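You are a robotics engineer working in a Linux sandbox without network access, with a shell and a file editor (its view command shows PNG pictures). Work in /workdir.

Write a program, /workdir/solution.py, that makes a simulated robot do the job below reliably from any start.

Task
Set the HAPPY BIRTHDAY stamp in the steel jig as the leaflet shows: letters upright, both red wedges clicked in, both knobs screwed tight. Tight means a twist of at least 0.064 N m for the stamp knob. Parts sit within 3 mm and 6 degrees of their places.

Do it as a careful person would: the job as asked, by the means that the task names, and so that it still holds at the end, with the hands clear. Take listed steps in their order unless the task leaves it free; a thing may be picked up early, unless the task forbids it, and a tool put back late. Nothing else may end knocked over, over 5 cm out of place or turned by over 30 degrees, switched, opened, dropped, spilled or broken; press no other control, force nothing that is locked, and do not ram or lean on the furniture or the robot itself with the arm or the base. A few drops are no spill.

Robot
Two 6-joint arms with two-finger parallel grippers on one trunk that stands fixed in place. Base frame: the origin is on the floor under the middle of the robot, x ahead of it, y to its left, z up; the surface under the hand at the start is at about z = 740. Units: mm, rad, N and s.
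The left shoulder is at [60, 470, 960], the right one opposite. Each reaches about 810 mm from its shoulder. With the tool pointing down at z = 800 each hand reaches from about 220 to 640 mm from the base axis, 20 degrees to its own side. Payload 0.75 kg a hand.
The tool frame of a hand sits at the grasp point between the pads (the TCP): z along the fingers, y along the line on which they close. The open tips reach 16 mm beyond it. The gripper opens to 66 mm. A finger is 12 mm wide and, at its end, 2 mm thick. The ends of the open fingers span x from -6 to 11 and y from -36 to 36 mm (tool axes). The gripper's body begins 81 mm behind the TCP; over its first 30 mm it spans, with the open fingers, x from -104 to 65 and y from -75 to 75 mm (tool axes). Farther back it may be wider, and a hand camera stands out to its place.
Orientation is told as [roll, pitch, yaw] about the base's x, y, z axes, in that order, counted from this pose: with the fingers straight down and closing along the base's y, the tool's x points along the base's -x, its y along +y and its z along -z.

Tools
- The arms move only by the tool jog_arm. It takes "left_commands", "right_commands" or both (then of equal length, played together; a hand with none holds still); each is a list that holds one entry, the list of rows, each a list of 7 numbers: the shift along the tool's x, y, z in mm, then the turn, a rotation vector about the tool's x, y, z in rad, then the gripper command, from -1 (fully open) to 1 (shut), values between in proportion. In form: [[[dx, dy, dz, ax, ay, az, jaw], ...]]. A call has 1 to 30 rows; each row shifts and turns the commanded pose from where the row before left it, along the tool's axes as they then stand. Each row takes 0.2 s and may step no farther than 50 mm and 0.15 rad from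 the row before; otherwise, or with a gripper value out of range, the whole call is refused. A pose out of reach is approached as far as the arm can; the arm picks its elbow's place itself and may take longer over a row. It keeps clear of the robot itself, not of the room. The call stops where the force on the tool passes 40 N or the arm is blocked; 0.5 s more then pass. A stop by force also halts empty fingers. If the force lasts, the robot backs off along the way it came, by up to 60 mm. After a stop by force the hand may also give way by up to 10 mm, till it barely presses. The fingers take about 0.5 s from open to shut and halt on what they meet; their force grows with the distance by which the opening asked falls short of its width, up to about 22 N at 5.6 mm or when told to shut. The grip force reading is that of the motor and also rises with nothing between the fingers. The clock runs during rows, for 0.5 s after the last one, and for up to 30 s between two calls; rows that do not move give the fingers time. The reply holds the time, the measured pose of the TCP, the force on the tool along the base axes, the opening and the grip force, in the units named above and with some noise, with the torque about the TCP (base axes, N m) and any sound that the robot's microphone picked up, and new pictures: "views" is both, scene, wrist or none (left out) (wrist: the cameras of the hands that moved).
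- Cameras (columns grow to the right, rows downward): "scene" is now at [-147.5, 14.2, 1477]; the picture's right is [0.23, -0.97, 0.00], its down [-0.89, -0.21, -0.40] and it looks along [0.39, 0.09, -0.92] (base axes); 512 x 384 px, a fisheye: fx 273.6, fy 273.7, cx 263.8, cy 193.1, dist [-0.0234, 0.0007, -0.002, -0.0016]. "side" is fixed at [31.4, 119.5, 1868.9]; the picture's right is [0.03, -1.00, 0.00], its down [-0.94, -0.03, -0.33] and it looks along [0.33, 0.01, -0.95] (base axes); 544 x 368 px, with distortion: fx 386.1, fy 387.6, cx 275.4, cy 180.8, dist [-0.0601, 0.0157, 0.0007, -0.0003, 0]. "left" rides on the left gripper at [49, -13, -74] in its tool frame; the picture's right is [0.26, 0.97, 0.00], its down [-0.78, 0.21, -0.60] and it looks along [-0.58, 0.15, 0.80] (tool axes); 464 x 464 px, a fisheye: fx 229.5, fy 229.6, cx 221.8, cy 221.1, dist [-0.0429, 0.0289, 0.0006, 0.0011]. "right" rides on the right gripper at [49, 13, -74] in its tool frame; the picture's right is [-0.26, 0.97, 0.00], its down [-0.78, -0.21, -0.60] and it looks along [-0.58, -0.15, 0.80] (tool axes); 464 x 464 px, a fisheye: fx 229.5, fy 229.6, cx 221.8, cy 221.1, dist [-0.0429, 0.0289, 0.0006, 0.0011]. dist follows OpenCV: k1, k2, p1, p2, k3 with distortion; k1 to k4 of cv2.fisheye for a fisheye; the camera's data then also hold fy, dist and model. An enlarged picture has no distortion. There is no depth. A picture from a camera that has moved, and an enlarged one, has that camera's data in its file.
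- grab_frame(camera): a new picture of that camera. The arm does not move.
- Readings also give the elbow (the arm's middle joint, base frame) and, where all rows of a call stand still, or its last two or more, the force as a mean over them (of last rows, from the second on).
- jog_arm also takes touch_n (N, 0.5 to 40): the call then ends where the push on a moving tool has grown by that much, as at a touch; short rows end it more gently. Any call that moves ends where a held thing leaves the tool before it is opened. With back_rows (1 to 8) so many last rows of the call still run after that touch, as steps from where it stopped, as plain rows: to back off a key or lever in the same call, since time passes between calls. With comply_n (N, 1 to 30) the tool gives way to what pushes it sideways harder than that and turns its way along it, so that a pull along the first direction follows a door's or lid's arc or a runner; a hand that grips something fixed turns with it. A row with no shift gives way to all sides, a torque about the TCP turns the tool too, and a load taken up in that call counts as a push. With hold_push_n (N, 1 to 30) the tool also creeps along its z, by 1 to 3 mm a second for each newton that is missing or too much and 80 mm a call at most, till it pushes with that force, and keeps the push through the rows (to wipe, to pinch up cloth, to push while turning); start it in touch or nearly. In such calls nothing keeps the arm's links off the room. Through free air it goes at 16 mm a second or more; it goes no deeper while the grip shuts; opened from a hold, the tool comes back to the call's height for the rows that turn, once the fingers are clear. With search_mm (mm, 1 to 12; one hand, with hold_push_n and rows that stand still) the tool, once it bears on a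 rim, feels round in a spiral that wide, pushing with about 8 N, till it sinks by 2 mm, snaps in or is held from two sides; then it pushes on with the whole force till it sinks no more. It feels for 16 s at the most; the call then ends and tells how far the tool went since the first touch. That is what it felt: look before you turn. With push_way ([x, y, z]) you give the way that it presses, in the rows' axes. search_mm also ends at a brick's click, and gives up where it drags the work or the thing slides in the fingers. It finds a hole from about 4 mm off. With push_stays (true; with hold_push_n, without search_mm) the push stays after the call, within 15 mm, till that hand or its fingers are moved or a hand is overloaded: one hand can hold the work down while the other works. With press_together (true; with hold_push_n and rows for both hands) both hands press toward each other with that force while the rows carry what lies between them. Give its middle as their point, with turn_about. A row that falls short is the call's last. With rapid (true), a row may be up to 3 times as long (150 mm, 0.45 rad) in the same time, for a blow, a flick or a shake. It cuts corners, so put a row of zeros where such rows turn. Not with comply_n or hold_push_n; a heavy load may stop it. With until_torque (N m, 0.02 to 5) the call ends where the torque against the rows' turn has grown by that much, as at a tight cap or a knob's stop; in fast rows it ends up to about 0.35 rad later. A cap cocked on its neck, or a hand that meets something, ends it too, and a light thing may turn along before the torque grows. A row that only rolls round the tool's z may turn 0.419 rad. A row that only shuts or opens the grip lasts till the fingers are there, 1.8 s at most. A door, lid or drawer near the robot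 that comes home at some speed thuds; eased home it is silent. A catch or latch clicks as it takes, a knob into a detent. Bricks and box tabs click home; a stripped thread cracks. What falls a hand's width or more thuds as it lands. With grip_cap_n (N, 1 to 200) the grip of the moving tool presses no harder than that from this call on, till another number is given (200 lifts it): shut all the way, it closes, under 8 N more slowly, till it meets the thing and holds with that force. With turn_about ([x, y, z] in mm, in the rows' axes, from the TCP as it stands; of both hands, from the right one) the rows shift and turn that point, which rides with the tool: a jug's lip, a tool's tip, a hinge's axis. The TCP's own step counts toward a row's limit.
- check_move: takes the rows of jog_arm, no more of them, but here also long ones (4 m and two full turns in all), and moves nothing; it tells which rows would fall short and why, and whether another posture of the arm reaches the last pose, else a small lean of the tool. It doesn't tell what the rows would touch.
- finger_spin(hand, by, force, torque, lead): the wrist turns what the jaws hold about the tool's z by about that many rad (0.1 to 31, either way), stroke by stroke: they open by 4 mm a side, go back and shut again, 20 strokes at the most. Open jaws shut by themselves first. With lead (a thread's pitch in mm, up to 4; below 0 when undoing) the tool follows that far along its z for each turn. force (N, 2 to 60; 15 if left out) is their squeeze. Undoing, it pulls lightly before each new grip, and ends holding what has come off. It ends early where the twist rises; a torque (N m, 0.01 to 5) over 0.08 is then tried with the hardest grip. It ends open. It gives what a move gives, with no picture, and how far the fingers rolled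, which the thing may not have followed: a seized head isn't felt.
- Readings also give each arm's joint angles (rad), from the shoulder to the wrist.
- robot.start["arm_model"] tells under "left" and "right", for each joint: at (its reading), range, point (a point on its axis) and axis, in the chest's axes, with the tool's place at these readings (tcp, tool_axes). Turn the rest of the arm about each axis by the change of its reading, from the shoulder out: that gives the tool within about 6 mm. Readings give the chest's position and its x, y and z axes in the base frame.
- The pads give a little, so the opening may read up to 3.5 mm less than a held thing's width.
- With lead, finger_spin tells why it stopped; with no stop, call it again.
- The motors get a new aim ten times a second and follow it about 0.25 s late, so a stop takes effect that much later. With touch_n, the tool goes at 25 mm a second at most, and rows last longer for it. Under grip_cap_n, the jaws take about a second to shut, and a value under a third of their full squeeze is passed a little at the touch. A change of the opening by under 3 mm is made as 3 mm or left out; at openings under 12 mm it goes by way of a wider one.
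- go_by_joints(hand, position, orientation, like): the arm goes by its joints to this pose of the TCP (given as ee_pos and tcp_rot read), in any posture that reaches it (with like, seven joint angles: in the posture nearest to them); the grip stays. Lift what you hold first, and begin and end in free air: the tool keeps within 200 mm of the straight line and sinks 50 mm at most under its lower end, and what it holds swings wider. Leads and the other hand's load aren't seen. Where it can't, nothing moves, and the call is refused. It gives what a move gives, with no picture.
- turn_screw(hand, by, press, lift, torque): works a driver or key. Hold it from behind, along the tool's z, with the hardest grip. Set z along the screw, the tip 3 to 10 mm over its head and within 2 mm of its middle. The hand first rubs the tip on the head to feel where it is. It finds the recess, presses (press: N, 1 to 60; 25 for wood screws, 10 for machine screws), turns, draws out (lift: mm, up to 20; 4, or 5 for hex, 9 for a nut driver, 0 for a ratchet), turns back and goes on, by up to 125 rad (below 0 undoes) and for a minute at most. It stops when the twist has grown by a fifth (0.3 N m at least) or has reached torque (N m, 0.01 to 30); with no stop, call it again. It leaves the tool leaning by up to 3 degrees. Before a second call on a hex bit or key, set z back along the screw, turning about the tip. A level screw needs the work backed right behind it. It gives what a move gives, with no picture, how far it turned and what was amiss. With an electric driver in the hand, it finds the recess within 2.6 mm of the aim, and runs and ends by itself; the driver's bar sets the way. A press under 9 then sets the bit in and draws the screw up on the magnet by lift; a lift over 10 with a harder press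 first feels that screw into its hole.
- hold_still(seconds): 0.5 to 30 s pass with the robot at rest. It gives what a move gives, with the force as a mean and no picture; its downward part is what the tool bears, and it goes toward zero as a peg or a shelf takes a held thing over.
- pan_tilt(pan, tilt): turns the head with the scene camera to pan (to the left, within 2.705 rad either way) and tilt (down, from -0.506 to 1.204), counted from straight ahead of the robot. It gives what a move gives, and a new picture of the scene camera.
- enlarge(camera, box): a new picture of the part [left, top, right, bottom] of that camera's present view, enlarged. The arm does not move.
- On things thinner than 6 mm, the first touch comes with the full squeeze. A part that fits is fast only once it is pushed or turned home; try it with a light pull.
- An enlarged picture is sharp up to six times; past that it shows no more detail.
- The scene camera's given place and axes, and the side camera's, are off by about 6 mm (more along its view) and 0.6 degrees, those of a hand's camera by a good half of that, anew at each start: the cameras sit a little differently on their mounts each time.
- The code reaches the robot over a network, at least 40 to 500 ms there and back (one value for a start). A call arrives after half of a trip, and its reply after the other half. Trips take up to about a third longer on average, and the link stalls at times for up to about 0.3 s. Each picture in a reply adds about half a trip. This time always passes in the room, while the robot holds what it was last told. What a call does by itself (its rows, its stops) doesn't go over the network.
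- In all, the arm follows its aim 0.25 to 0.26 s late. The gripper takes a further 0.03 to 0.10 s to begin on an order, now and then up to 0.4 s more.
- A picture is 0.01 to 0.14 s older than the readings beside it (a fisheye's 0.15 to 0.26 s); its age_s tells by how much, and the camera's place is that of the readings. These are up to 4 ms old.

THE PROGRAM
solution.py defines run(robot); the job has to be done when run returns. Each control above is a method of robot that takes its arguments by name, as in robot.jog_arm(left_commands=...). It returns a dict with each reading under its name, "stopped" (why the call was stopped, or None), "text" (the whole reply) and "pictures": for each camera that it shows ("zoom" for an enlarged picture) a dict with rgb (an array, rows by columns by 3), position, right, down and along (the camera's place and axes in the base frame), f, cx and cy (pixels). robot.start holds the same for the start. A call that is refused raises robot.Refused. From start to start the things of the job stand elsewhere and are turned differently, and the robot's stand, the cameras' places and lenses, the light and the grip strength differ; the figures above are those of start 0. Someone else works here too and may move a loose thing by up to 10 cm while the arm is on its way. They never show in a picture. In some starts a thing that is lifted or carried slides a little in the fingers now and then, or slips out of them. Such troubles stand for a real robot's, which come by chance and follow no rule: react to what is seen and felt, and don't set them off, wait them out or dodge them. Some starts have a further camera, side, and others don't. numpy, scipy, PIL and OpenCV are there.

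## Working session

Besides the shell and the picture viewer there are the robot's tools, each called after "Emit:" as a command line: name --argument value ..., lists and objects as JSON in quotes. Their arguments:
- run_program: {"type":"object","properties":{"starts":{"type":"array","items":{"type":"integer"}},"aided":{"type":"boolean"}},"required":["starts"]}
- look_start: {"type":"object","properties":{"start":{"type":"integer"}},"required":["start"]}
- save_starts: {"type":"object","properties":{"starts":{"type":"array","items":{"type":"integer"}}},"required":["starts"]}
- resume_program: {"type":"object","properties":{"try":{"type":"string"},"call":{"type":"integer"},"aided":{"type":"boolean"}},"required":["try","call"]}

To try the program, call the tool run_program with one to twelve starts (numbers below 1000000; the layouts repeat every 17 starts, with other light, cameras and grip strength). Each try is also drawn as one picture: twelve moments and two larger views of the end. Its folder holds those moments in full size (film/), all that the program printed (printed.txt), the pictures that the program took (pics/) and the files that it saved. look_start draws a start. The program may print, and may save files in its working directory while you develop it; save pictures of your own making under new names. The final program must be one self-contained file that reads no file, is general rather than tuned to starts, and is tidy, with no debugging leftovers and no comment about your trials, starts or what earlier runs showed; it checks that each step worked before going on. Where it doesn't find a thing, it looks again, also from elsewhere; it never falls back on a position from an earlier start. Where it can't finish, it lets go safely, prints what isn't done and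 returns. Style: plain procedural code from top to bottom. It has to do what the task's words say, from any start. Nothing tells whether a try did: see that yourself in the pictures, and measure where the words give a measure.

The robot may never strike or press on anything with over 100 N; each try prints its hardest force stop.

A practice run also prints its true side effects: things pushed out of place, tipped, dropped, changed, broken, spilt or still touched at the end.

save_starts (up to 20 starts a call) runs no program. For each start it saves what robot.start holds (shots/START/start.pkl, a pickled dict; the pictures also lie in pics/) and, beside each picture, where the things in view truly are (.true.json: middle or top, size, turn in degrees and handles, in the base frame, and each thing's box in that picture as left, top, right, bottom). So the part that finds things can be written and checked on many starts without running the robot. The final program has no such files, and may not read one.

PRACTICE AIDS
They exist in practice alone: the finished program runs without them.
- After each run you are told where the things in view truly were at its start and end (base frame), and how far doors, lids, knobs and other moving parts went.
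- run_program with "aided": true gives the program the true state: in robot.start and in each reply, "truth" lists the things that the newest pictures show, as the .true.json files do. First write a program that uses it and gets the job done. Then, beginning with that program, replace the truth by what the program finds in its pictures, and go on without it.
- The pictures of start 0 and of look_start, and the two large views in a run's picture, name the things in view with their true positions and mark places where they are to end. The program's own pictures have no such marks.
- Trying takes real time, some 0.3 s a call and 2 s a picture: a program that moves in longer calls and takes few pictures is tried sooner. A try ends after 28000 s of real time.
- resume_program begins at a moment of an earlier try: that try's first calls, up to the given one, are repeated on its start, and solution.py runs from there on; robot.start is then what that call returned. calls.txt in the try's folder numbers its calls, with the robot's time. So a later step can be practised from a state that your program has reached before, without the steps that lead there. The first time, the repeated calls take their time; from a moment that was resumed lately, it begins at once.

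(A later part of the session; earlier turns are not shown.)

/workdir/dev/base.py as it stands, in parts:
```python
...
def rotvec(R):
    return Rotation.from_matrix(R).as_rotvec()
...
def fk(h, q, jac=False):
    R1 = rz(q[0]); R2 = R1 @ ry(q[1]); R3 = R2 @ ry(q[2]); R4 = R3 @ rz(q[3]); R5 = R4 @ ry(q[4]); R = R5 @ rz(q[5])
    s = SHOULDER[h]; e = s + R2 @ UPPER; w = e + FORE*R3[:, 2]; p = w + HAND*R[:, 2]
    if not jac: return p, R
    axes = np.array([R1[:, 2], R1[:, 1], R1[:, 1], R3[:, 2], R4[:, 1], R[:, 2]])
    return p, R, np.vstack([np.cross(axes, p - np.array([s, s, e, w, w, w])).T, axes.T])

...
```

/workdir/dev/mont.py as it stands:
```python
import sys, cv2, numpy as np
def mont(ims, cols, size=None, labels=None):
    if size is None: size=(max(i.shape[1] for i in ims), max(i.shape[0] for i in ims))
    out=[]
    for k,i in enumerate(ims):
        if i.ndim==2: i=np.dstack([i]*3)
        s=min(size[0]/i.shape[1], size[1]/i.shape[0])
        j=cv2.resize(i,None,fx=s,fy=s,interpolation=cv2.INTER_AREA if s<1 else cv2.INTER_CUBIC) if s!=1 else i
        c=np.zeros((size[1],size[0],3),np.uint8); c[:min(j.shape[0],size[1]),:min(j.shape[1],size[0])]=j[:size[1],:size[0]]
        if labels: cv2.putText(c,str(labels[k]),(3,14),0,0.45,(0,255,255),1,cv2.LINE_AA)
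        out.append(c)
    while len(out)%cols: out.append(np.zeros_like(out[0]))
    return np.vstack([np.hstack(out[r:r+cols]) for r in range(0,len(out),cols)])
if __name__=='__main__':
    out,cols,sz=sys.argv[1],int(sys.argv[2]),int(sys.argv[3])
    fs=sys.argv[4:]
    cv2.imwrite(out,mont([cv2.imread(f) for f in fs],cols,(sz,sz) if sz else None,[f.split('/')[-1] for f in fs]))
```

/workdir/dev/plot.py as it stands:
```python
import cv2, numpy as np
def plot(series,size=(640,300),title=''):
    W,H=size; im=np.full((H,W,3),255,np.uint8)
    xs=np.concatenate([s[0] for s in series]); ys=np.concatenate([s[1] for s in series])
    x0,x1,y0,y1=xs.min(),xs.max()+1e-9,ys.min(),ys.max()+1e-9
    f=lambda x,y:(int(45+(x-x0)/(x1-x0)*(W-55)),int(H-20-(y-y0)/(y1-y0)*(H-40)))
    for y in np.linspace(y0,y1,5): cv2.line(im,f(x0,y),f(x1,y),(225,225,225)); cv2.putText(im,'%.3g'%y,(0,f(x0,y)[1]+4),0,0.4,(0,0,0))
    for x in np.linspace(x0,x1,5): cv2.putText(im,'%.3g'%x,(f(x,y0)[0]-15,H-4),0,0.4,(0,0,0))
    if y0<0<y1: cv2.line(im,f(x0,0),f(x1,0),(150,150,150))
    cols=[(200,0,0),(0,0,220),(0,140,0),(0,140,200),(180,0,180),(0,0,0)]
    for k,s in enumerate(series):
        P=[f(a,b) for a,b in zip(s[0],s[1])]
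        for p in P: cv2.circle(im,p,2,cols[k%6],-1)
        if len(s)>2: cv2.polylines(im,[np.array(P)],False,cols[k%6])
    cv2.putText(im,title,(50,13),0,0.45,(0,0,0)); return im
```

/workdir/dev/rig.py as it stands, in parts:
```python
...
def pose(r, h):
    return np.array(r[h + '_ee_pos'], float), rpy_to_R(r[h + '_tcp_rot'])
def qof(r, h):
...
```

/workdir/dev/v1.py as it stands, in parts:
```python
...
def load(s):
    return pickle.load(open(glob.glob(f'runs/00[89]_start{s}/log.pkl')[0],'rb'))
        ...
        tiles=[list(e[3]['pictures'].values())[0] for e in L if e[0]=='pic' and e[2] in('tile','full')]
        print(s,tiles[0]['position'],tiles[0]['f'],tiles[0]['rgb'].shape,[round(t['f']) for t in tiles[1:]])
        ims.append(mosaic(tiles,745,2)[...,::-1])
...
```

View /workdir/pics/a.png

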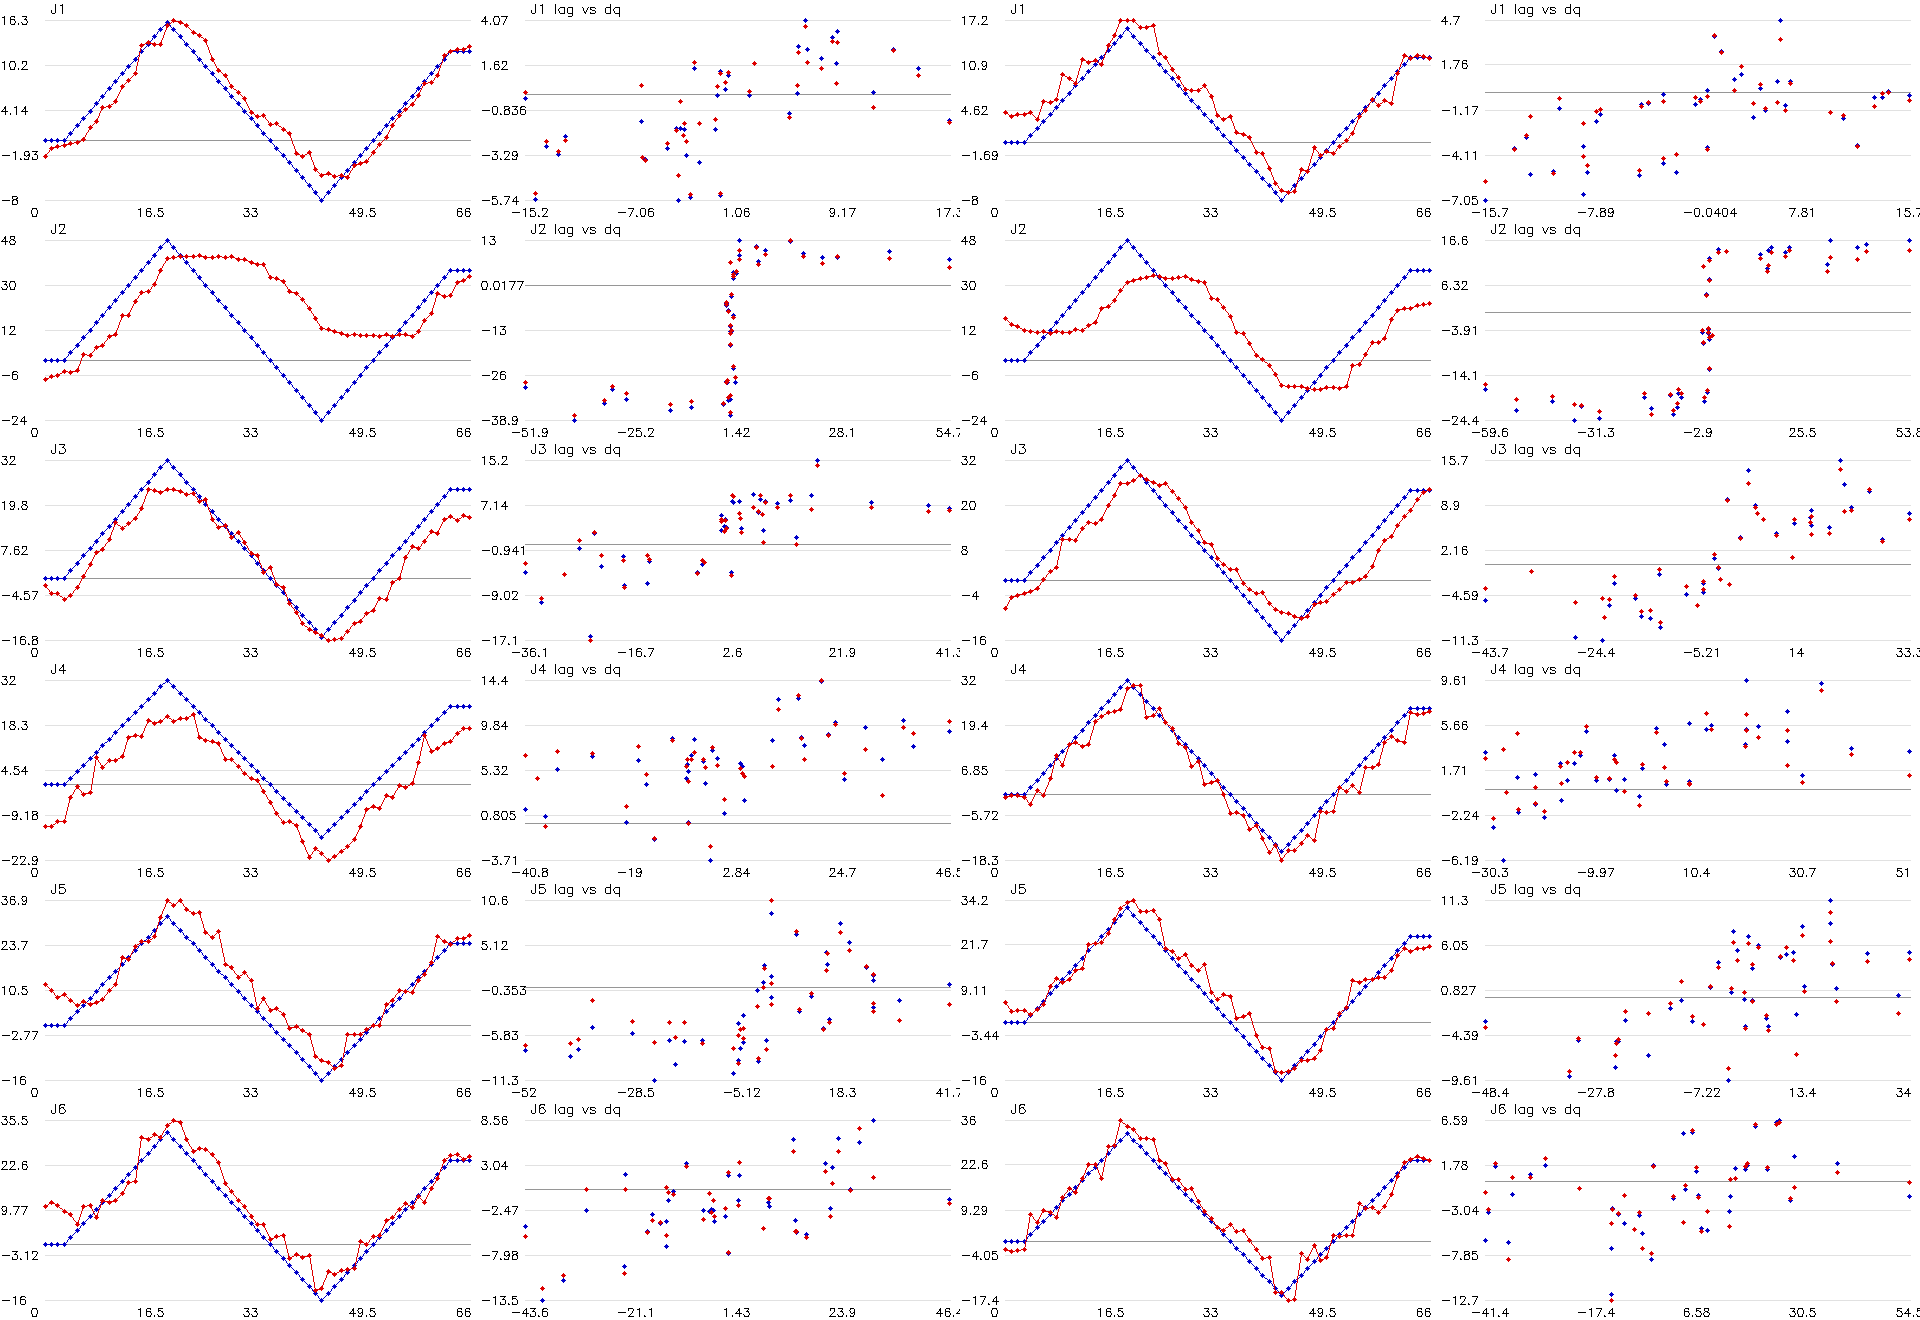

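```bash
cd /workdir && cat > dev/v3.py <<'E'
import sys; sys.path.insert(0,'dev')
from base import *
from plot import plot
from mont import mont
np.set_printoptions(suppress=True,linewidth=200,precision=2)
D=pickle.load(open('runs/010_start3/log.pkl','rb'))
n=len(D)//2; ims=[]
for part in (D[:n],D[n:]):
    S=[d for d in part if d[0] in('base','wait','stair')]
    u=np.array([d[2] for d in S]); q=np.array([d[3] for d in S])
    E=np.array([np.r_[fk('right',b)[0]-fk('right',a)[0],1e3*rotvec(fk('right',b)[1]@fk('right',a)[1].T)] for a,b in zip(u,q)])
    i=np.arange(len(S))
    ims.append(plot([(i,E[:,k],1) for k in range(3)],(640,300),'pos err')); ims.append(plot([(i,E[:,k],1) for k in range(3,6)],(640,300),'rot err'))
    d=np.diff(q-u,axis=0)[np.r_[10:19,36:43,58:63]]*1e3
    print('joint jitter',d.std(0)); print(np.corrcoef(d.T))
    d=np.diff(E,axis=0)[np.r_[10:19,36:43,58:63]]; print('cart',d.std(0))
    S=[d for d in part if d[0] in('rand','again')]; q=np.array([d[3] for d in S])
    print('again',((q[1::2]-q[::2])*1e3).std(0), np.array([fk('right',b)[0]-fk('right',a)[0] for a,b in zip(q[::2],q[1::2])]).std(0))
    F=np.array([d[4] for d in part if d[0] in('base','wait','stair')]); ims.append(plot([(i,F[:,k],1) for k in range(3)],(640,300),'force'))
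cv2.imwrite('pics/a.png',mont(ims,3))
E
python3 dev/v3.py; sed -n 20,24p runs/010_start3/calls.txt | cut -c1-300
```

```text
joint jitter [1.11 2.43 1.8  2.92 2.75 3.64]
[[ 1.    0.01  0.04 -0.07  0.04  0.55]
 [ 0.01  1.   -0.62 -0.15  0.87  0.05]
 [ 0.04 -0.62  1.    0.08 -0.55  0.12]
 [-0.07 -0.15  0.08  1.   -0.39 -0.5 ]
 [ 0.04  0.87 -0.55 -0.39  1.    0.22]
 [ 0.55  0.05  0.12 -0.5   0.22  1.  ]]
cart [0.72 0.68 1.17 3.24 3.66 2.58]
again [0.65 1.12 1.34 1.47 1.72 1.69] [0.49 0.27 0.57]
joint jitter [1.38 1.98 1.32 2.88 2.31 3.62]
[[ 1.   -0.11  0.57 -0.53  0.27  0.59]
 [-0.11  1.   -0.2  -0.17  0.22 -0.02]
 [ 0.57 -0.2   1.   -0.39 -0.05  0.37]
 [-0.53 -0.17 -0.39  1.   -0.64 -0.47]
 [ 0.27  0.22 -0.05 -0.64  1.    0.52]
 [ 0.59 -0.02  0.37 -0.47  0.52  1.  ]]
cart [0.61 0.58 0.62 3.34 2.25 3.06]
again [1.06 1.41 1.62 2.13 1.43 2.15] [0.55 0.38 0.45]
20 26.9 s jog_arm
21 27.9 s jog_arm
22 28.8 s jog_arm
23 29.7 s jog_arm
24 30.5 s jog_arm
```

View /workdir/pics/a.png

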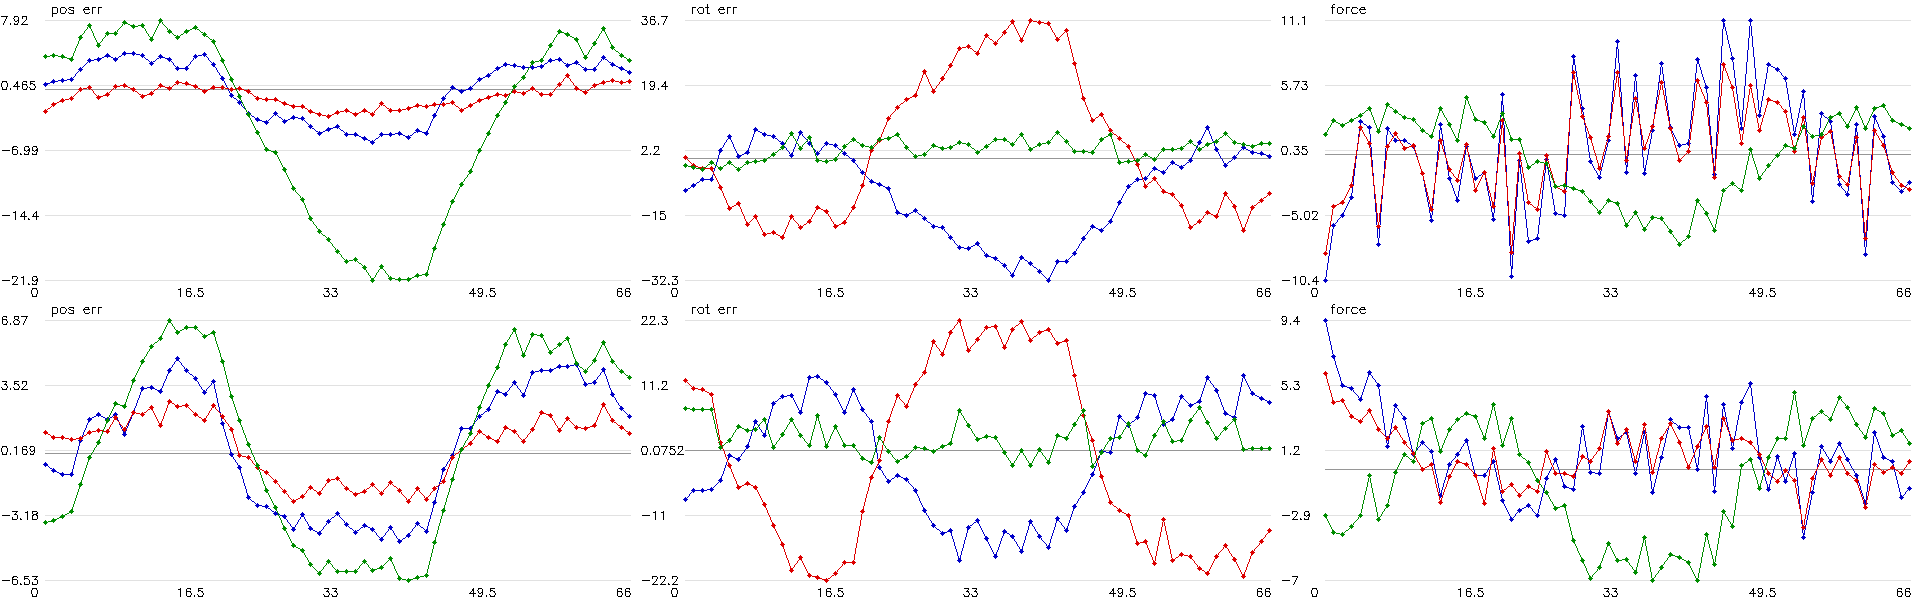

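```bash
cd /workdir && cat > dev/v4.py <<'E'
import sys; sys.path.insert(0,'dev')
from v1 import *
ims=[]
for s in (23,25):
    T,L=load(s)
    for h in ('right','left'):
        for e in L:
            if e[0]=='pic' and e[2]=='fingers' and e[1]==h and 'zoom' in e[3]['pictures']:
                im=e[3]['pictures']['zoom']['rgb']
                ims.append((255*(im[...,::-1]/255.)**0.5).astype(np.uint8)); print(h,e[4][h+'_width'],e[3]['pictures']['zoom']['f'])
cv2.imwrite('pics/a.png',mont(ims[:6],3,(600,600)))
E
python3 dev/v4.py; python3 dev/mont.py pics/b.png 4 464 runs/004_start0/pics/0{59,65,66,68,69,72,73,76}_*.png runs/004_start0/pics/0{79,80}_*.png runs/008_start23/pics/*_right.png
```

```text
right 66.0 354.8
right 42.8 354.8
right 20.1 354.8
left 66.0 354.8
left 42.8 354.8
left 20.1 354.8
right 65.9 354.8
right 43.0 354.8
right 20.0 354.8
left 65.9 354.8
left 43.0 354.8
left 20.0 354.8
```

View /workdir/pics/a.png

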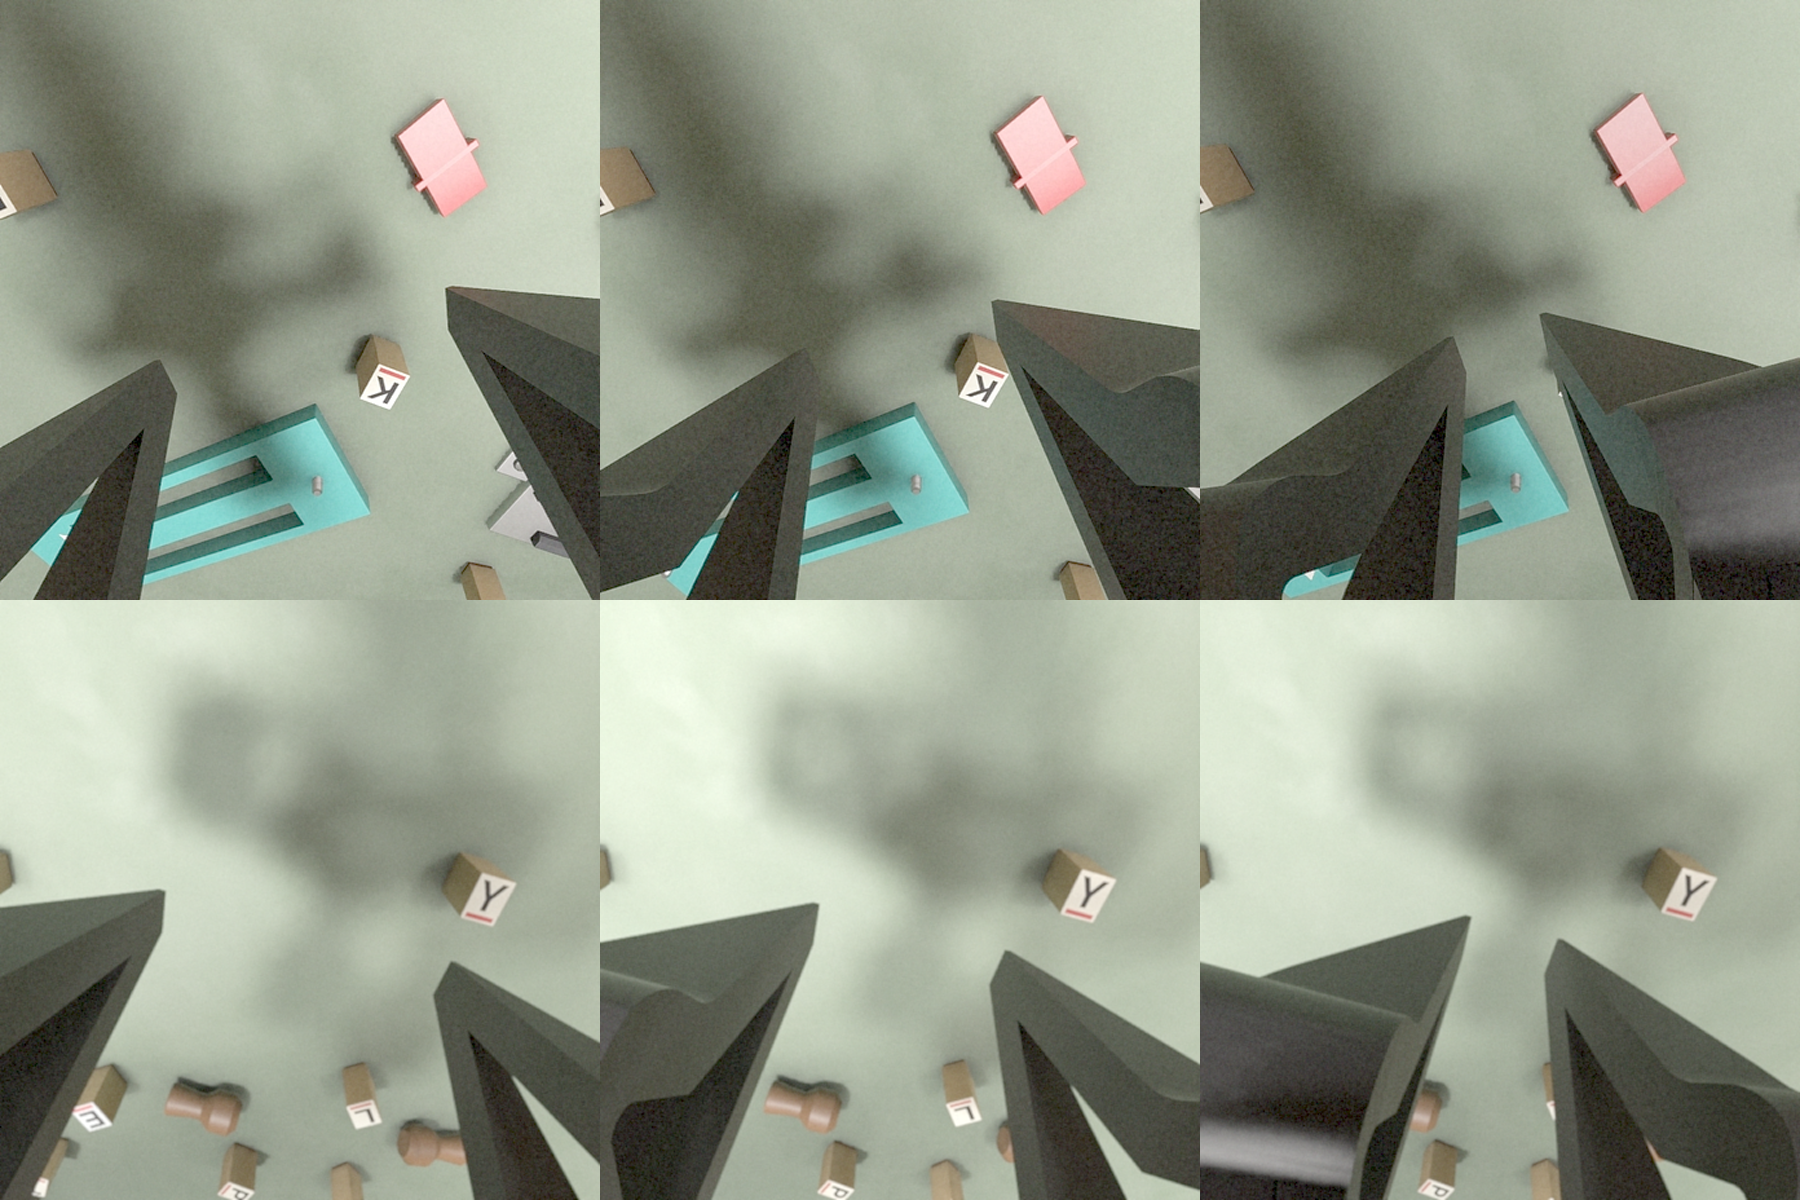

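View /workdir/pics/b.png

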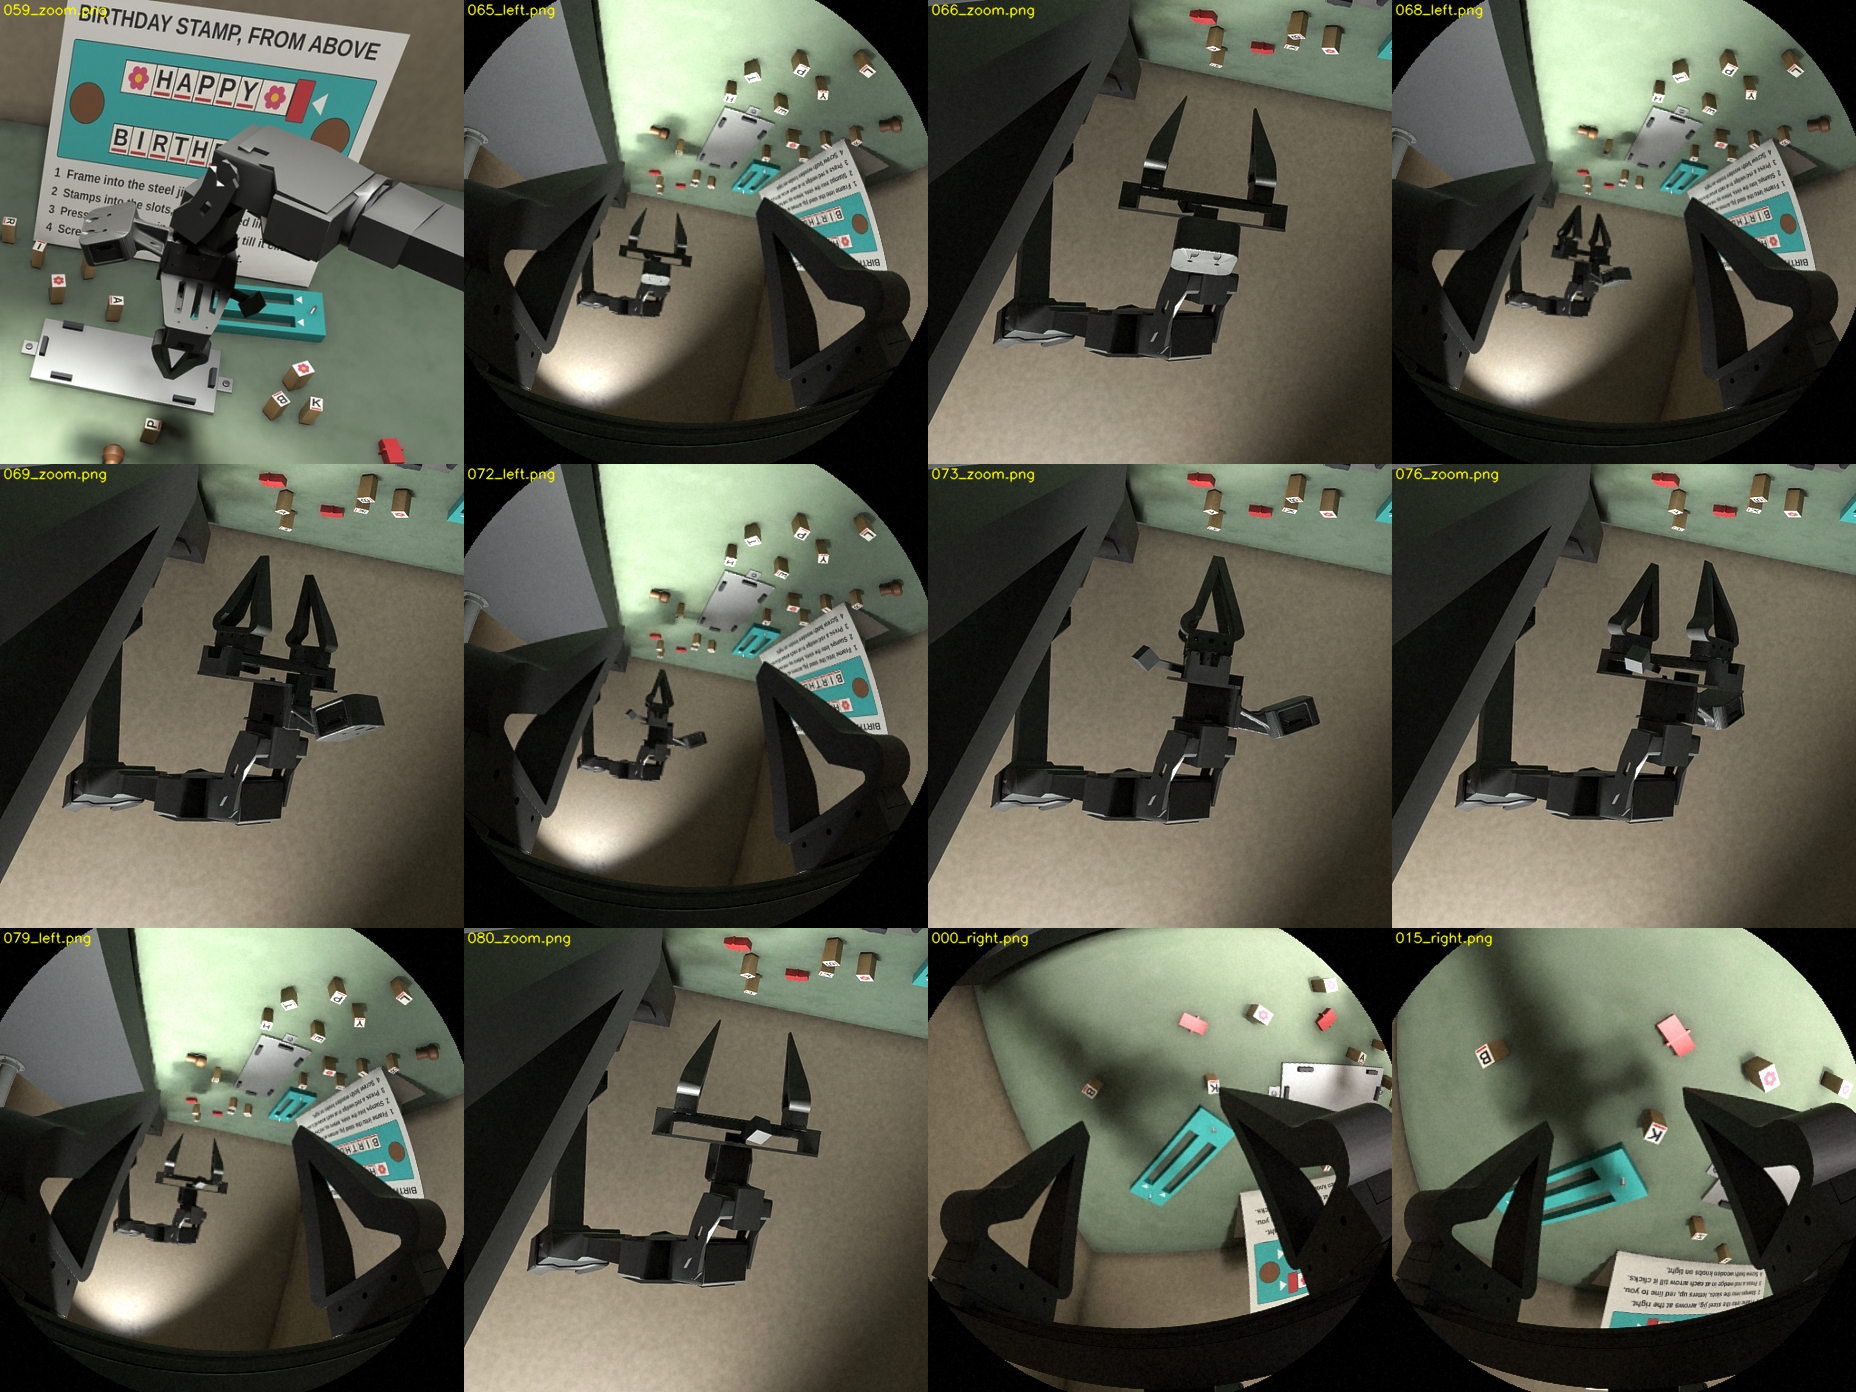

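```bash
mkdir -p /workdir/src && cd /workdir && cat > src/p1_geometry.py <<'E'
"""Sets the HAPPY BIRTHDAY stamp in its steel jig, in the order that the leaflet gives.

The head camera finds the parts, and the stamps serve as landmarks for calibrating cameras and joints.
Each part is measured again by a hand camera before it is gripped, while it is held and once it is placed.
Units are mm, rad, N and s. A pose is a 4 x 4 matrix in the base frame unless it is said otherwise.
"""
import itertools
from types import SimpleNamespace as Record

import cv2
import numpy as np
from numpy.linalg import inv, norm
from scipy import ndimage
from scipy.optimize import least_squares
from scipy.spatial import ConvexHull
from scipy.spatial.transform import Rotation


# ---------------------------------------------------------------- poses and cameras

X, Y, Z = np.eye(3)
DEG = np.pi / 180
TABLE = 740.0


def rigid(shift=(0, 0, 0), turn=(0, 0, 0)):
    """The pose with this origin and rotation vector; arrays of them give arrays of poses."""
    shift, turn = np.broadcast_arrays(np.asarray(shift, float), np.asarray(turn, float))
    pose = np.zeros(shift.shape[:-1] + (4, 4))
    pose[..., :3, :3] = Rotation.from_rotvec(turn.reshape(-1, 3).copy()).as_matrix().reshape(turn.shape + (3,))
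    pose[..., :3, 3] = shift
    pose[..., 3, 3] = 1
    return pose


def about(axis, angle):
    return rigid(turn=np.multiply.outer(angle, axis))


def origin(pose):
    return pose[..., :3, 3]


def turn_of(pose):
    return Rotation.from_matrix(pose[..., :3, :3]).as_rotvec()


def heading(pose):
    return np.arctan2(pose[1, 0], pose[0, 0])


def carry(pose, points):
    """Points given in a pose's own axes, in the axes that the pose is given in."""
    points = np.asarray(points, float)
    moved = points @ np.swapaxes(pose[..., :3, :3], -1, -2)
    return moved + (origin(pose) if points.ndim == 1 else origin(pose)[..., None, :])


def unit(vectors):
    return vectors / (norm(vectors, axis=-1, keepdims=True) + 1e-12)


def view_of(picture):
    """A picture of the robot's with its camera's nominal pose."""
    u, _, vt = np.linalg.svd(np.array([picture['right'], picture['down'], picture['along']], float).T)
    pose = rigid(picture['position'])
    pose[:3, :3] = u @ vt
    return Record(rgb=np.asarray(picture['rgb']), pose=pose,
                  focal=np.array([picture['f'], picture.get('fy', picture['f'])], float),
                  centre=np.array([picture['cx'], picture['cy']], float),
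                  fisheye=picture['dist'] if picture.get('model') == 'fisheye' else None)


def project(view, points):
    local = (np.asarray(points, float) - origin(view.pose)) @ view.pose[:3, :3]
    if view.fisheye is None:
        return local[..., :2] / np.maximum(local[..., 2:], 1e-3) * view.focal + view.centre
    angle = np.arctan2(norm(local[..., :2], axis=-1, keepdims=True), local[..., 2:])
    radius = angle * np.polyval([*view.fisheye[::-1], 1], angle ** 2)
    return unit(local[..., :2]) * radius * view.focal + view.centre


def rays(view, pixels):
    """The directions in which a view without distortion sees these pixels."""
    flat = (np.asarray(pixels, float) - view.centre) / view.focal
    return np.concatenate([flat, np.ones_like(flat[..., :1])], -1) @ view.pose[:3, :3].T


def on_level(view, pixels, height):
    way = rays(view, pixels)
    return origin(view.pose) + way * (height - view.pose[2, 3]) / way[..., 2:]


def in_picture(view, pixels, border):
    size = np.array(view.rgb.shape[1::-1])
    return ((pixels >= border) & (pixels <= size - 1 - border)).all(-1)


def sample(image, pixels):
    pixels = pixels.astype(np.float32)
    return cv2.remap(image, pixels[..., 0], pixels[..., 1], cv2.INTER_LINEAR, borderMode=cv2.BORDER_REPLICATE)


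# ---------------------------------------------------------------- the arms' kinematics

UPPER_ARM, FOREARM, HAND = np.array([59.55, 0, 300]), 300.0, 199.8
SIDES = {'left': 1, 'right': -1}
DOWN = np.diag([-1.0, 1, -1, 1])


def links(arm, joints):
    """The poses of upper arm, forearm and tool at these joint angles."""
    q = np.moveaxis(np.asarray(joints, float), -1, 0)
    upper = rigid(arm.shoulder, np.multiply.outer(q[0], Z)) @ about(Y, q[1])
    fore = upper @ rigid(UPPER_ARM, np.multiply.outer(q[2], Y))
    wrist = fore @ rigid(FOREARM * Z, np.multiply.outer(q[3], Z)) @ about(Y, q[4])
    return upper, fore, wrist @ rigid(HAND * Z, np.multiply.outer(q[5], Z))


def tool_at(arm, joints):
    return links(arm, joints)[2]


def joints_for(arm, tool):
    """The joint angles, elbow up and wrist bent down, for poses of the tool; nan where out of reach."""
    wrist = origin(tool) - HAND * tool[..., :3, 2] - arm.shoulder
    upper, lean = norm(UPPER_ARM), np.arctan2(UPPER_ARM[0], UPPER_ARM[2])
    cosine = ((wrist ** 2).sum(-1) - upper ** 2 - FOREARM ** 2) / (2 * upper * FOREARM)
    bend = np.arccos(np.clip(cosine, -1, 1))
    waist = np.arctan2(wrist[..., 1], wrist[..., 0])
    slope = np.arctan2(norm(wrist[..., :2], axis=-1), wrist[..., 2])
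    shoulder = slope - np.arctan2(FOREARM * np.sin(bend), upper + FOREARM * np.cos(bend)) - lean
    rest = about(Y, -shoulder - bend - lean) @ about(Z, -waist) @ tool
    joints = np.stack([waist, shoulder, bend + lean, np.arctan2(rest[..., 1, 2], rest[..., 0, 2]),
                       np.arccos(np.clip(rest[..., 2, 2], -1, 1)),
                       np.arctan2(rest[..., 2, 1], -rest[..., 2, 0])], -1)
    return np.where((np.abs(cosine) <= 1)[..., None], joints, np.nan)
E
cat > src/p2_models.py <<'E'


# ---------------------------------------------------------------- the parts' shapes

def block(xs, ys, zs):
    return np.array(list(itertools.product(xs, ys, zs)), float)


def turned(profile, x=0.0, sides=32):
    """The corners of a solid of revolution about z, from its (height, radius) pairs."""
    angles = (np.arange(sides) + 0.5) * 2 * np.pi / sides
    return np.array([(x + r * np.cos(a), r * np.sin(a), z) for z, r in profile for a in angles])


def patch(xs, ys, z):
    return np.array([(xs[0], ys[0], z), (xs[1], ys[0], z), (xs[1], ys[1], z), (xs[0], ys[1], z)], float)


def faces_of(solid):
    return np.unique(ConvexHull(solid).equations.round(5), axis=0)


def shape_of(solids, marks=(), spacing=1.5):
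    """A part's model from convex solids and polygons painted on it.

    It holds points along the outer edges, each with the edge's direction and the normals of its two faces.
    """
    faces = [faces_of(solid) for solid in solids]
    edges = []
    for solid, planes in zip(solids, faces):
        on = np.abs(solid @ planes[:, :3].T + planes[:, 3]) < 0.01
        for i, j in zip(*np.nonzero(np.triu(on.T.astype(int) @ on == 2, 1))):
            edges.append((*solid[on[:, i] & on[:, j]], planes[i, :3], planes[j, :3]))
    for mark in marks:
        normal = unit(np.cross(mark[1] - mark[0], mark[2] - mark[1]))
        edges += [(a, b, normal, normal) for a, b in zip(mark, np.roll(mark, 1, 0))]
    rows = []
    for a, b, first, second in edges:
        count = max(1, int(norm(b - a) / spacing))
        rows += [(a + (b - a) * (k + 0.5) / count, unit(b - a), first, second) for k in range(count)]
    points, ways, first, second = np.array(rows).transpose(1, 0, 2)
    fold = (first * second).sum(1)
    buried = np.zeros(len(points), bool)
    for own, other in ((first, second), (second, first)):
        probe = points + 0.4 * unit(other - fold[:, None] * own) - 0.03 * own
        for planes in faces:
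            buried |= (probe @ planes[:, :3].T + planes[:, 3] < 0).all(1) & (fold < 0.9999)
    keep = ~buried
    corners = np.vstack(solids)
    return Record(solids=solids, faces=faces, points=points[keep], ways=ways[keep], first=first[keep],
                  second=second[keep], sharp=((fold < 0.87) | (fold > 0.9999))[keep], corners=corners,
                  middle=(corners.min(0) + corners.max(0)) / 2)


STAMP_HEIGHT, STAMP_DEPTH = 36.0, 20.0
FRAME_HEIGHT, SLOT_END, SLOT_MIDDLE, STUD_X, STUD_TOP = 16.0, 71.5, 21.0, 96.0, 28.0
JIG_HEIGHT = 8.0
WEDGE_THICKNESS = 13.0


def stamp_shape(length, marks):
    return shape_of([block((-length / 2, length / 2), (-10, 10), (0, STAMP_HEIGHT))], marks, 1.0)


def frame_shape():
    heights, along = (0, FRAME_HEIGHT), (-SLOT_END, SLOT_END)
    solids = [block(along, (-10.5, 10.5), heights)]
    marks = []
    for s in (-1, 1):
        solids += [block(along, (31.5 * s, 40 * s), heights), block((SLOT_END * s, 114 * s), (-40, 40), heights),
                   turned([(FRAME_HEIGHT, 3), (STUD_TOP - 0.8, 3), (STUD_TOP, 2.2)], STUD_X * s, 16)]
        y = SLOT_MIDDLE * s
        marks.append(np.array([(74, y, FRAME_HEIGHT), (83, y - 7, FRAME_HEIGHT), (83, y + 7, FRAME_HEIGHT)], float))
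    return shape_of(solids, marks, 2.0)


def jig_shape():
    stop = np.vstack([block((-15, 15), (0, 8), (JIG_HEIGHT,)), block((-15, 15), (0,), (13,)),
                      block((-15, 15), (2.5, 8), (16,))])
    places = [rigid((x, 40.5, 0)) for x in (-85, 85)] + [rigid((114.6, 0, 0), -90 * DEG * Z)]
    stops = [carry(about(Z, a) @ place, stop) for a in (0, np.pi) for place in places]
    return shape_of(stops + [block((-127.5, 127.5), (-53.2, 53.2), (0, JIG_HEIGHT))], spacing=2.0)


def wedge_shape():
    """Upright, with its tip at the origin."""
    body = np.vstack([block((-4.4, 4.4), (-9.85, 9.85), (0,)), block((-6.5, 6.5), (-9.85, 9.85), (10, 38))])
    return shape_of([body] + [block((-6.5, 6.5), (9.85 * s, 13.6 * s), (16, 19)) for s in (-1, 1)], spacing=1.0)


def knob_shape():
    """Upright, with the mouth of its hole at the origin."""
    hole = turned([(0, 3.3)], sides=12)[::-1]
    return shape_of([turned([(0, 10.5), (1, 11), (22, 8.5)]), turned([(22, 8.5), (29, 14), (41, 14), (46, 9)])],
                    [hole], 1.0)
E
cat > src/p3_fit.py <<'E'


# ---------------------------------------------------------------- fitting a shape to a picture's edges

def hidden_by(faces, eye, points, margin):
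    """Which points lie behind a convex solid, grown by a margin, as seen from the eye."""
    near = faces[:, :3] @ eye + faces[:, 3] - margin
    far = points @ faces[:, :3].T + faces[:, 3] - margin
    crossing = near / (near - far + 1e-12)
    enter = np.where((near > 0) & (far <= 0), crossing, 0).max(1)
    leave = np.where((near <= 0) & (far > 0), crossing, 1).min(1)
    return (enter < leave) & ~((near > 0) & (far > 0)).any(1)


def edges_in_view(view, shape, pose, screens):
    """Which of a shape's edge points a view shows. Screens are the (faces, pose, margin) of other solids."""
    eye = carry(inv(pose), origin(view.pose))
    first, second = (((eye - shape.points) * normal).sum(1) > 0 for normal in (shape.first, shape.second))
    shown = (first != second) | (first & second & shape.sharp)
    shown = np.flatnonzero(shown & in_picture(view, project(view, carry(pose, shape.points)), 5))
    for faces, place, margin in [(faces, pose, -0.15) for faces in shape.faces] + screens:
        back = inv(place)
        shown = shown[~hidden_by(faces, carry(back, origin(view.pose)), carry(back @ pose, shape.points[shown]), margin)]
    return shown


def edges_across(view, pixels, normals, reach):
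    """The picture's edges along each normal: their offsets in pixels, and how clear each is, from 0 to 1."""
    steps = np.arange(-reach - 4, reach + 5)
    along = normals[:, ::-1] * (1, -1)
    grid = (pixels[:, None, None] + steps[:, None, None] * normals[:, None, None]
            + np.arange(-3, 4)[:, None] * along[:, None, None])
    strip = sample(view.rgb, grid.reshape(len(pixels), -1, 2)).reshape(len(pixels), len(steps), -1, 3)
    strip = strip.mean(2, dtype=np.float32)
    level = ndimage.uniform_filter1d(strip, 7, axis=1) + 10
    slope = ndimage.gaussian_filter1d(strip, 1.0, axis=1, order=1)
    grey = level / level.sum(2, keepdims=True) * slope.sum(2, keepdims=True)
    size = norm(grey, axis=2) + 2.5 * norm(slope - grey, axis=2)
    before, after = np.roll(size, 1, 1), np.roll(size, -1, 1)
    crisp = size - (np.roll(size, 3, 1) + np.roll(size, -3, 1)) / 2
    contrast = np.maximum(crisp - 1.5 * np.median(size), 0) / level.mean(2)
    clear = np.where((size > before) & (size >= after), contrast / (contrast + 0.04), 0)
    offsets = steps + np.clip(0.5 * (before - after) / (before - 2 * size + after - 1e-9), -0.5, 0.5)
    return offsets[:, 4:-4], clear[:, 4:-4]


GUESSES = np.vstack([np.zeros(6), np.random.default_rng(0).normal(size=(2500, 6))])


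def fit(views, shape, pose, spread, axes=None, screens=()):
    """Fit a shape's pose to the edges in some views.

    Spread is how far the given pose may be off: three shifts and three turns in degrees, in the base's axes or in
    those of the pose `axes`. Returns the pose, the share of its edges that were found and its remaining spread.
    """
    pivot = rigid(carry(pose, shape.middle))
    if axes is not None:
        pivot[:3, :3] = axes[:3, :3]
    local = inv(pivot) @ pose
    spread = np.asarray(spread, float) * np.repeat([1, DEG], 3)

    def posed(x):
        return pivot @ rigid((x * spread)[..., :3], (x * spread)[..., 3:]) @ local

    def measure(x, reach):
        """The edges near the outline at x, and how far each unit of x moves the outline across them."""
        poses, lines = posed(x + np.vstack([np.zeros(6), 0.01 * np.eye(6)])), []
        for view in views:
            shown = edges_in_view(view, shape, poses[0], list(screens))
            shown = shown[::1 + len(shown) // 500]
            if len(shown):
                pixels = project(view, carry(poses, shape.points[shown]))
                ahead = project(view, carry(poses[0], shape.points[shown] + 0.01 * shape.ways[shown]))
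                normals = unit(ahead - pixels[0])[:, ::-1] * (1, -1)
                lines.append((view, pixels[0], normals, 100 * ((pixels[1:] - pixels[0]) * normals).sum(2).T))
        if sum(len(line[1]) for line in lines) < 12:
            return None
        slopes = np.vstack([line[3] for line in lines])
        scale = np.sqrt((slopes ** 2).sum(1).mean())
        reach = int(np.clip(reach * scale, 5, 90))
        offsets, clear = (np.vstack(part) for part in zip(*(edges_across(*line[:3], reach) for line in lines)))
        return slopes, scale, reach, offsets, clear

    x = np.zeros(6)
    for width in (1.0, 0.35, 0.12):
        found = measure(x, 3 * width)
        if found is None:
            return pose, 0.0, spread / np.repeat([1, DEG], 3)
        slopes, scale, reach, offsets, clear = found
        if width * scale < 1:
            break
        blur = max(0.8, 0.2 * width * scale)
        score = np.minimum(ndimage.gaussian_filter1d(clear, blur, axis=1, mode='constant') * blur * 2.5, 1)
        columns = np.clip(np.rint(width * GUESSES @ slopes.T).astype(int) + reach, 0, 2 * reach)
        total = score[np.arange(len(score)), columns].mean(1) - 0.004 * ((x + width * GUESSES) ** 2).sum(1)
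        x = x + width * GUESSES[total.argmax()]
    for blurs in ((3, 2, 2, 1.5), (1.5, 1, 1, 1)):
        slopes, _, _, offsets, clear = measure(x, 0) or found
        step, rows = np.zeros(6), np.arange(len(slopes))
        for blur in blurs:
            weights = clear * np.exp(-0.5 * ((offsets - (slopes @ step)[:, None]) / blur) ** 2)
            best = weights.argmax(1)
            weighted = slopes.T * weights[rows, best]
            information = weighted @ slopes + np.eye(6)
            step = np.linalg.solve(information, weighted @ offsets[rows, best] - x)
        x = x + step
    share = (weights[rows, best] > 0.15).mean()
    return posed(x), share, np.sqrt(np.diag(inv(information))) * spread / np.repeat([1, DEG], 3)
E
cat > dev/lib.py <<'E'
import sys, glob, pickle, time
sys.path.insert(0, '/workdir/dev')
for _f in sorted(glob.glob('/workdir/src/p*.py')): exec(compile(open(_f).read(), _f, 'exec'))
from mont import mont
np.set_printoptions(suppress=True, linewidth=200, precision=2)
def overlay(view, items, screens=(), gamma=0.7, scale=1.0):
    im = cv2.resize((255*(view.rgb[..., ::-1]/255.)**gamma).astype(np.uint8), None, fx=scale, fy=scale, interpolation=cv2.INTER_CUBIC)
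    for shape, pose, col in items:
        for u in project(view, carry(pose, shape.points[edges_in_view(view, shape, pose, list(screens))])):
            cv2.circle(im, tuple(np.round(((u + .5)*scale - .5)*16).astype(int)), 13, col, -1, cv2.LINE_AA, 4)
    return im
def read_tool(r, h):
    T = rigid(r[h + '_ee_pos']); T[:3, :3] = Rotation.from_euler('xyz', r[h + '_tcp_rot']).as_matrix()
    return T @ DOWN
def survey_log(s):
    return pickle.load(open(glob.glob(f'/workdir/runs/00[89]_start{s}/log.pkl')[0], 'rb'))
E
cat > dev/m_finger.py <<'E'
exec(open('dev/lib.py').read())
def finger(v,s,w):
    xa,xb,zt,yi,t0,xa2,xb2,yi2,t2=v
    return np.vstack([block((xa,xb),(s*(w/2+yi),s*(w/2+yi+t0)),(zt,)),block((xa2,xb2),(s*(w/2+yi2),s*(w/2+yi2+t2)),(-20,))])
sets=[]
for s in range(17,34):
    T,L=survey_log(s)
    for h in ('right','left'):
        vs=[]
        for e in L:
            if e[0]=='pic' and e[2]=='fingers' and e[1]==h and 'zoom' in e[3]['pictures']:
                v=view_of(e[3]['pictures']['zoom']); v.pose=inv(read_tool(e[4],h))@v.pose; v.w=e[4][h+'_width']; vs.append(v)
        sets.append(vs)
pickle.dump(sets,open('dev/fingers.pkl','wb'))
print(np.array([origin(v.pose) for vs in sets[:4] for v in vs]))
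v0=np.array([-4,8,16,0,1.5,-14,20,0,13.])
ims=[]
for vs in sets[:6]:
    v=vs[0]; sh=shape_of([finger(v0,s,v.w) for s in(-1,1)],spacing=1.0)
    P,q,sp=fit([v],sh,np.eye(4),(3,3,3,.4,.4,.4))
    print(origin(P),turn_of(P)/DEG,q,sp)
    ims.append(overlay(v,[(sh,np.eye(4),(255,0,0)),(sh,P,(0,255,255))],gamma=.5,scale=1.3))
cv2.imwrite('pics/a.png',mont(ims,3))
E
time python3 dev/m_finger.py
```

```text
[[ 48.25  12.93 -73.52]
 [ 48.35  12.73 -73.57]
 [ 48.2   12.92 -73.68]
 [ 48.67 -13.37 -73.85]
 [ 48.73 -13.53 -73.35]
 [ 48.93 -13.13 -73.72]
 [ 48.48  13.05 -73.83]
 [ 48.43  12.86 -73.62]
 [ 48.65  12.79 -73.98]
 [ 48.49 -13.59 -73.65]
 [ 48.48 -13.55 -73.65]
 [ 48.66 -13.25 -73.43]]
[ 0.27 -1.56 -4.95] [-0.97  0.86 -0.66] 0.3881019830028329 [0.07 0.07 0.16 0.15 0.14 0.13]
[5.21 1.36 1.72] [-0.79  0.62  0.15] 0.25065963060686014 [0.13 0.12 0.36 0.24 0.14 0.13]
[-1.61 -2.15 -3.06] [-0.91  0.48 -0.56] 0.38315217391304346 [0.06 0.06 0.14 0.14 0.13 0.12]
[-1.93 -1.08 -1.94] [-0.5  -0.18  0.34] 0.30376344086021506 [0.06 0.08 0.11 0.2  0.14 0.13]
[ 3.33 -1.95 -4.75] [-1.31  1.4  -0.54] 0.4069767441860465 [0.06 0.06 0.14 0.15 0.13 0.11]
[ 2.22  2.43 -3.89] [1.07 1.11 0.79] 0.37677053824362605 [0.06 0.07 0.14 0.15 0.14 0.12]
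real	0m1.497s
user	0m1.509s
sys	0m0.447s
```

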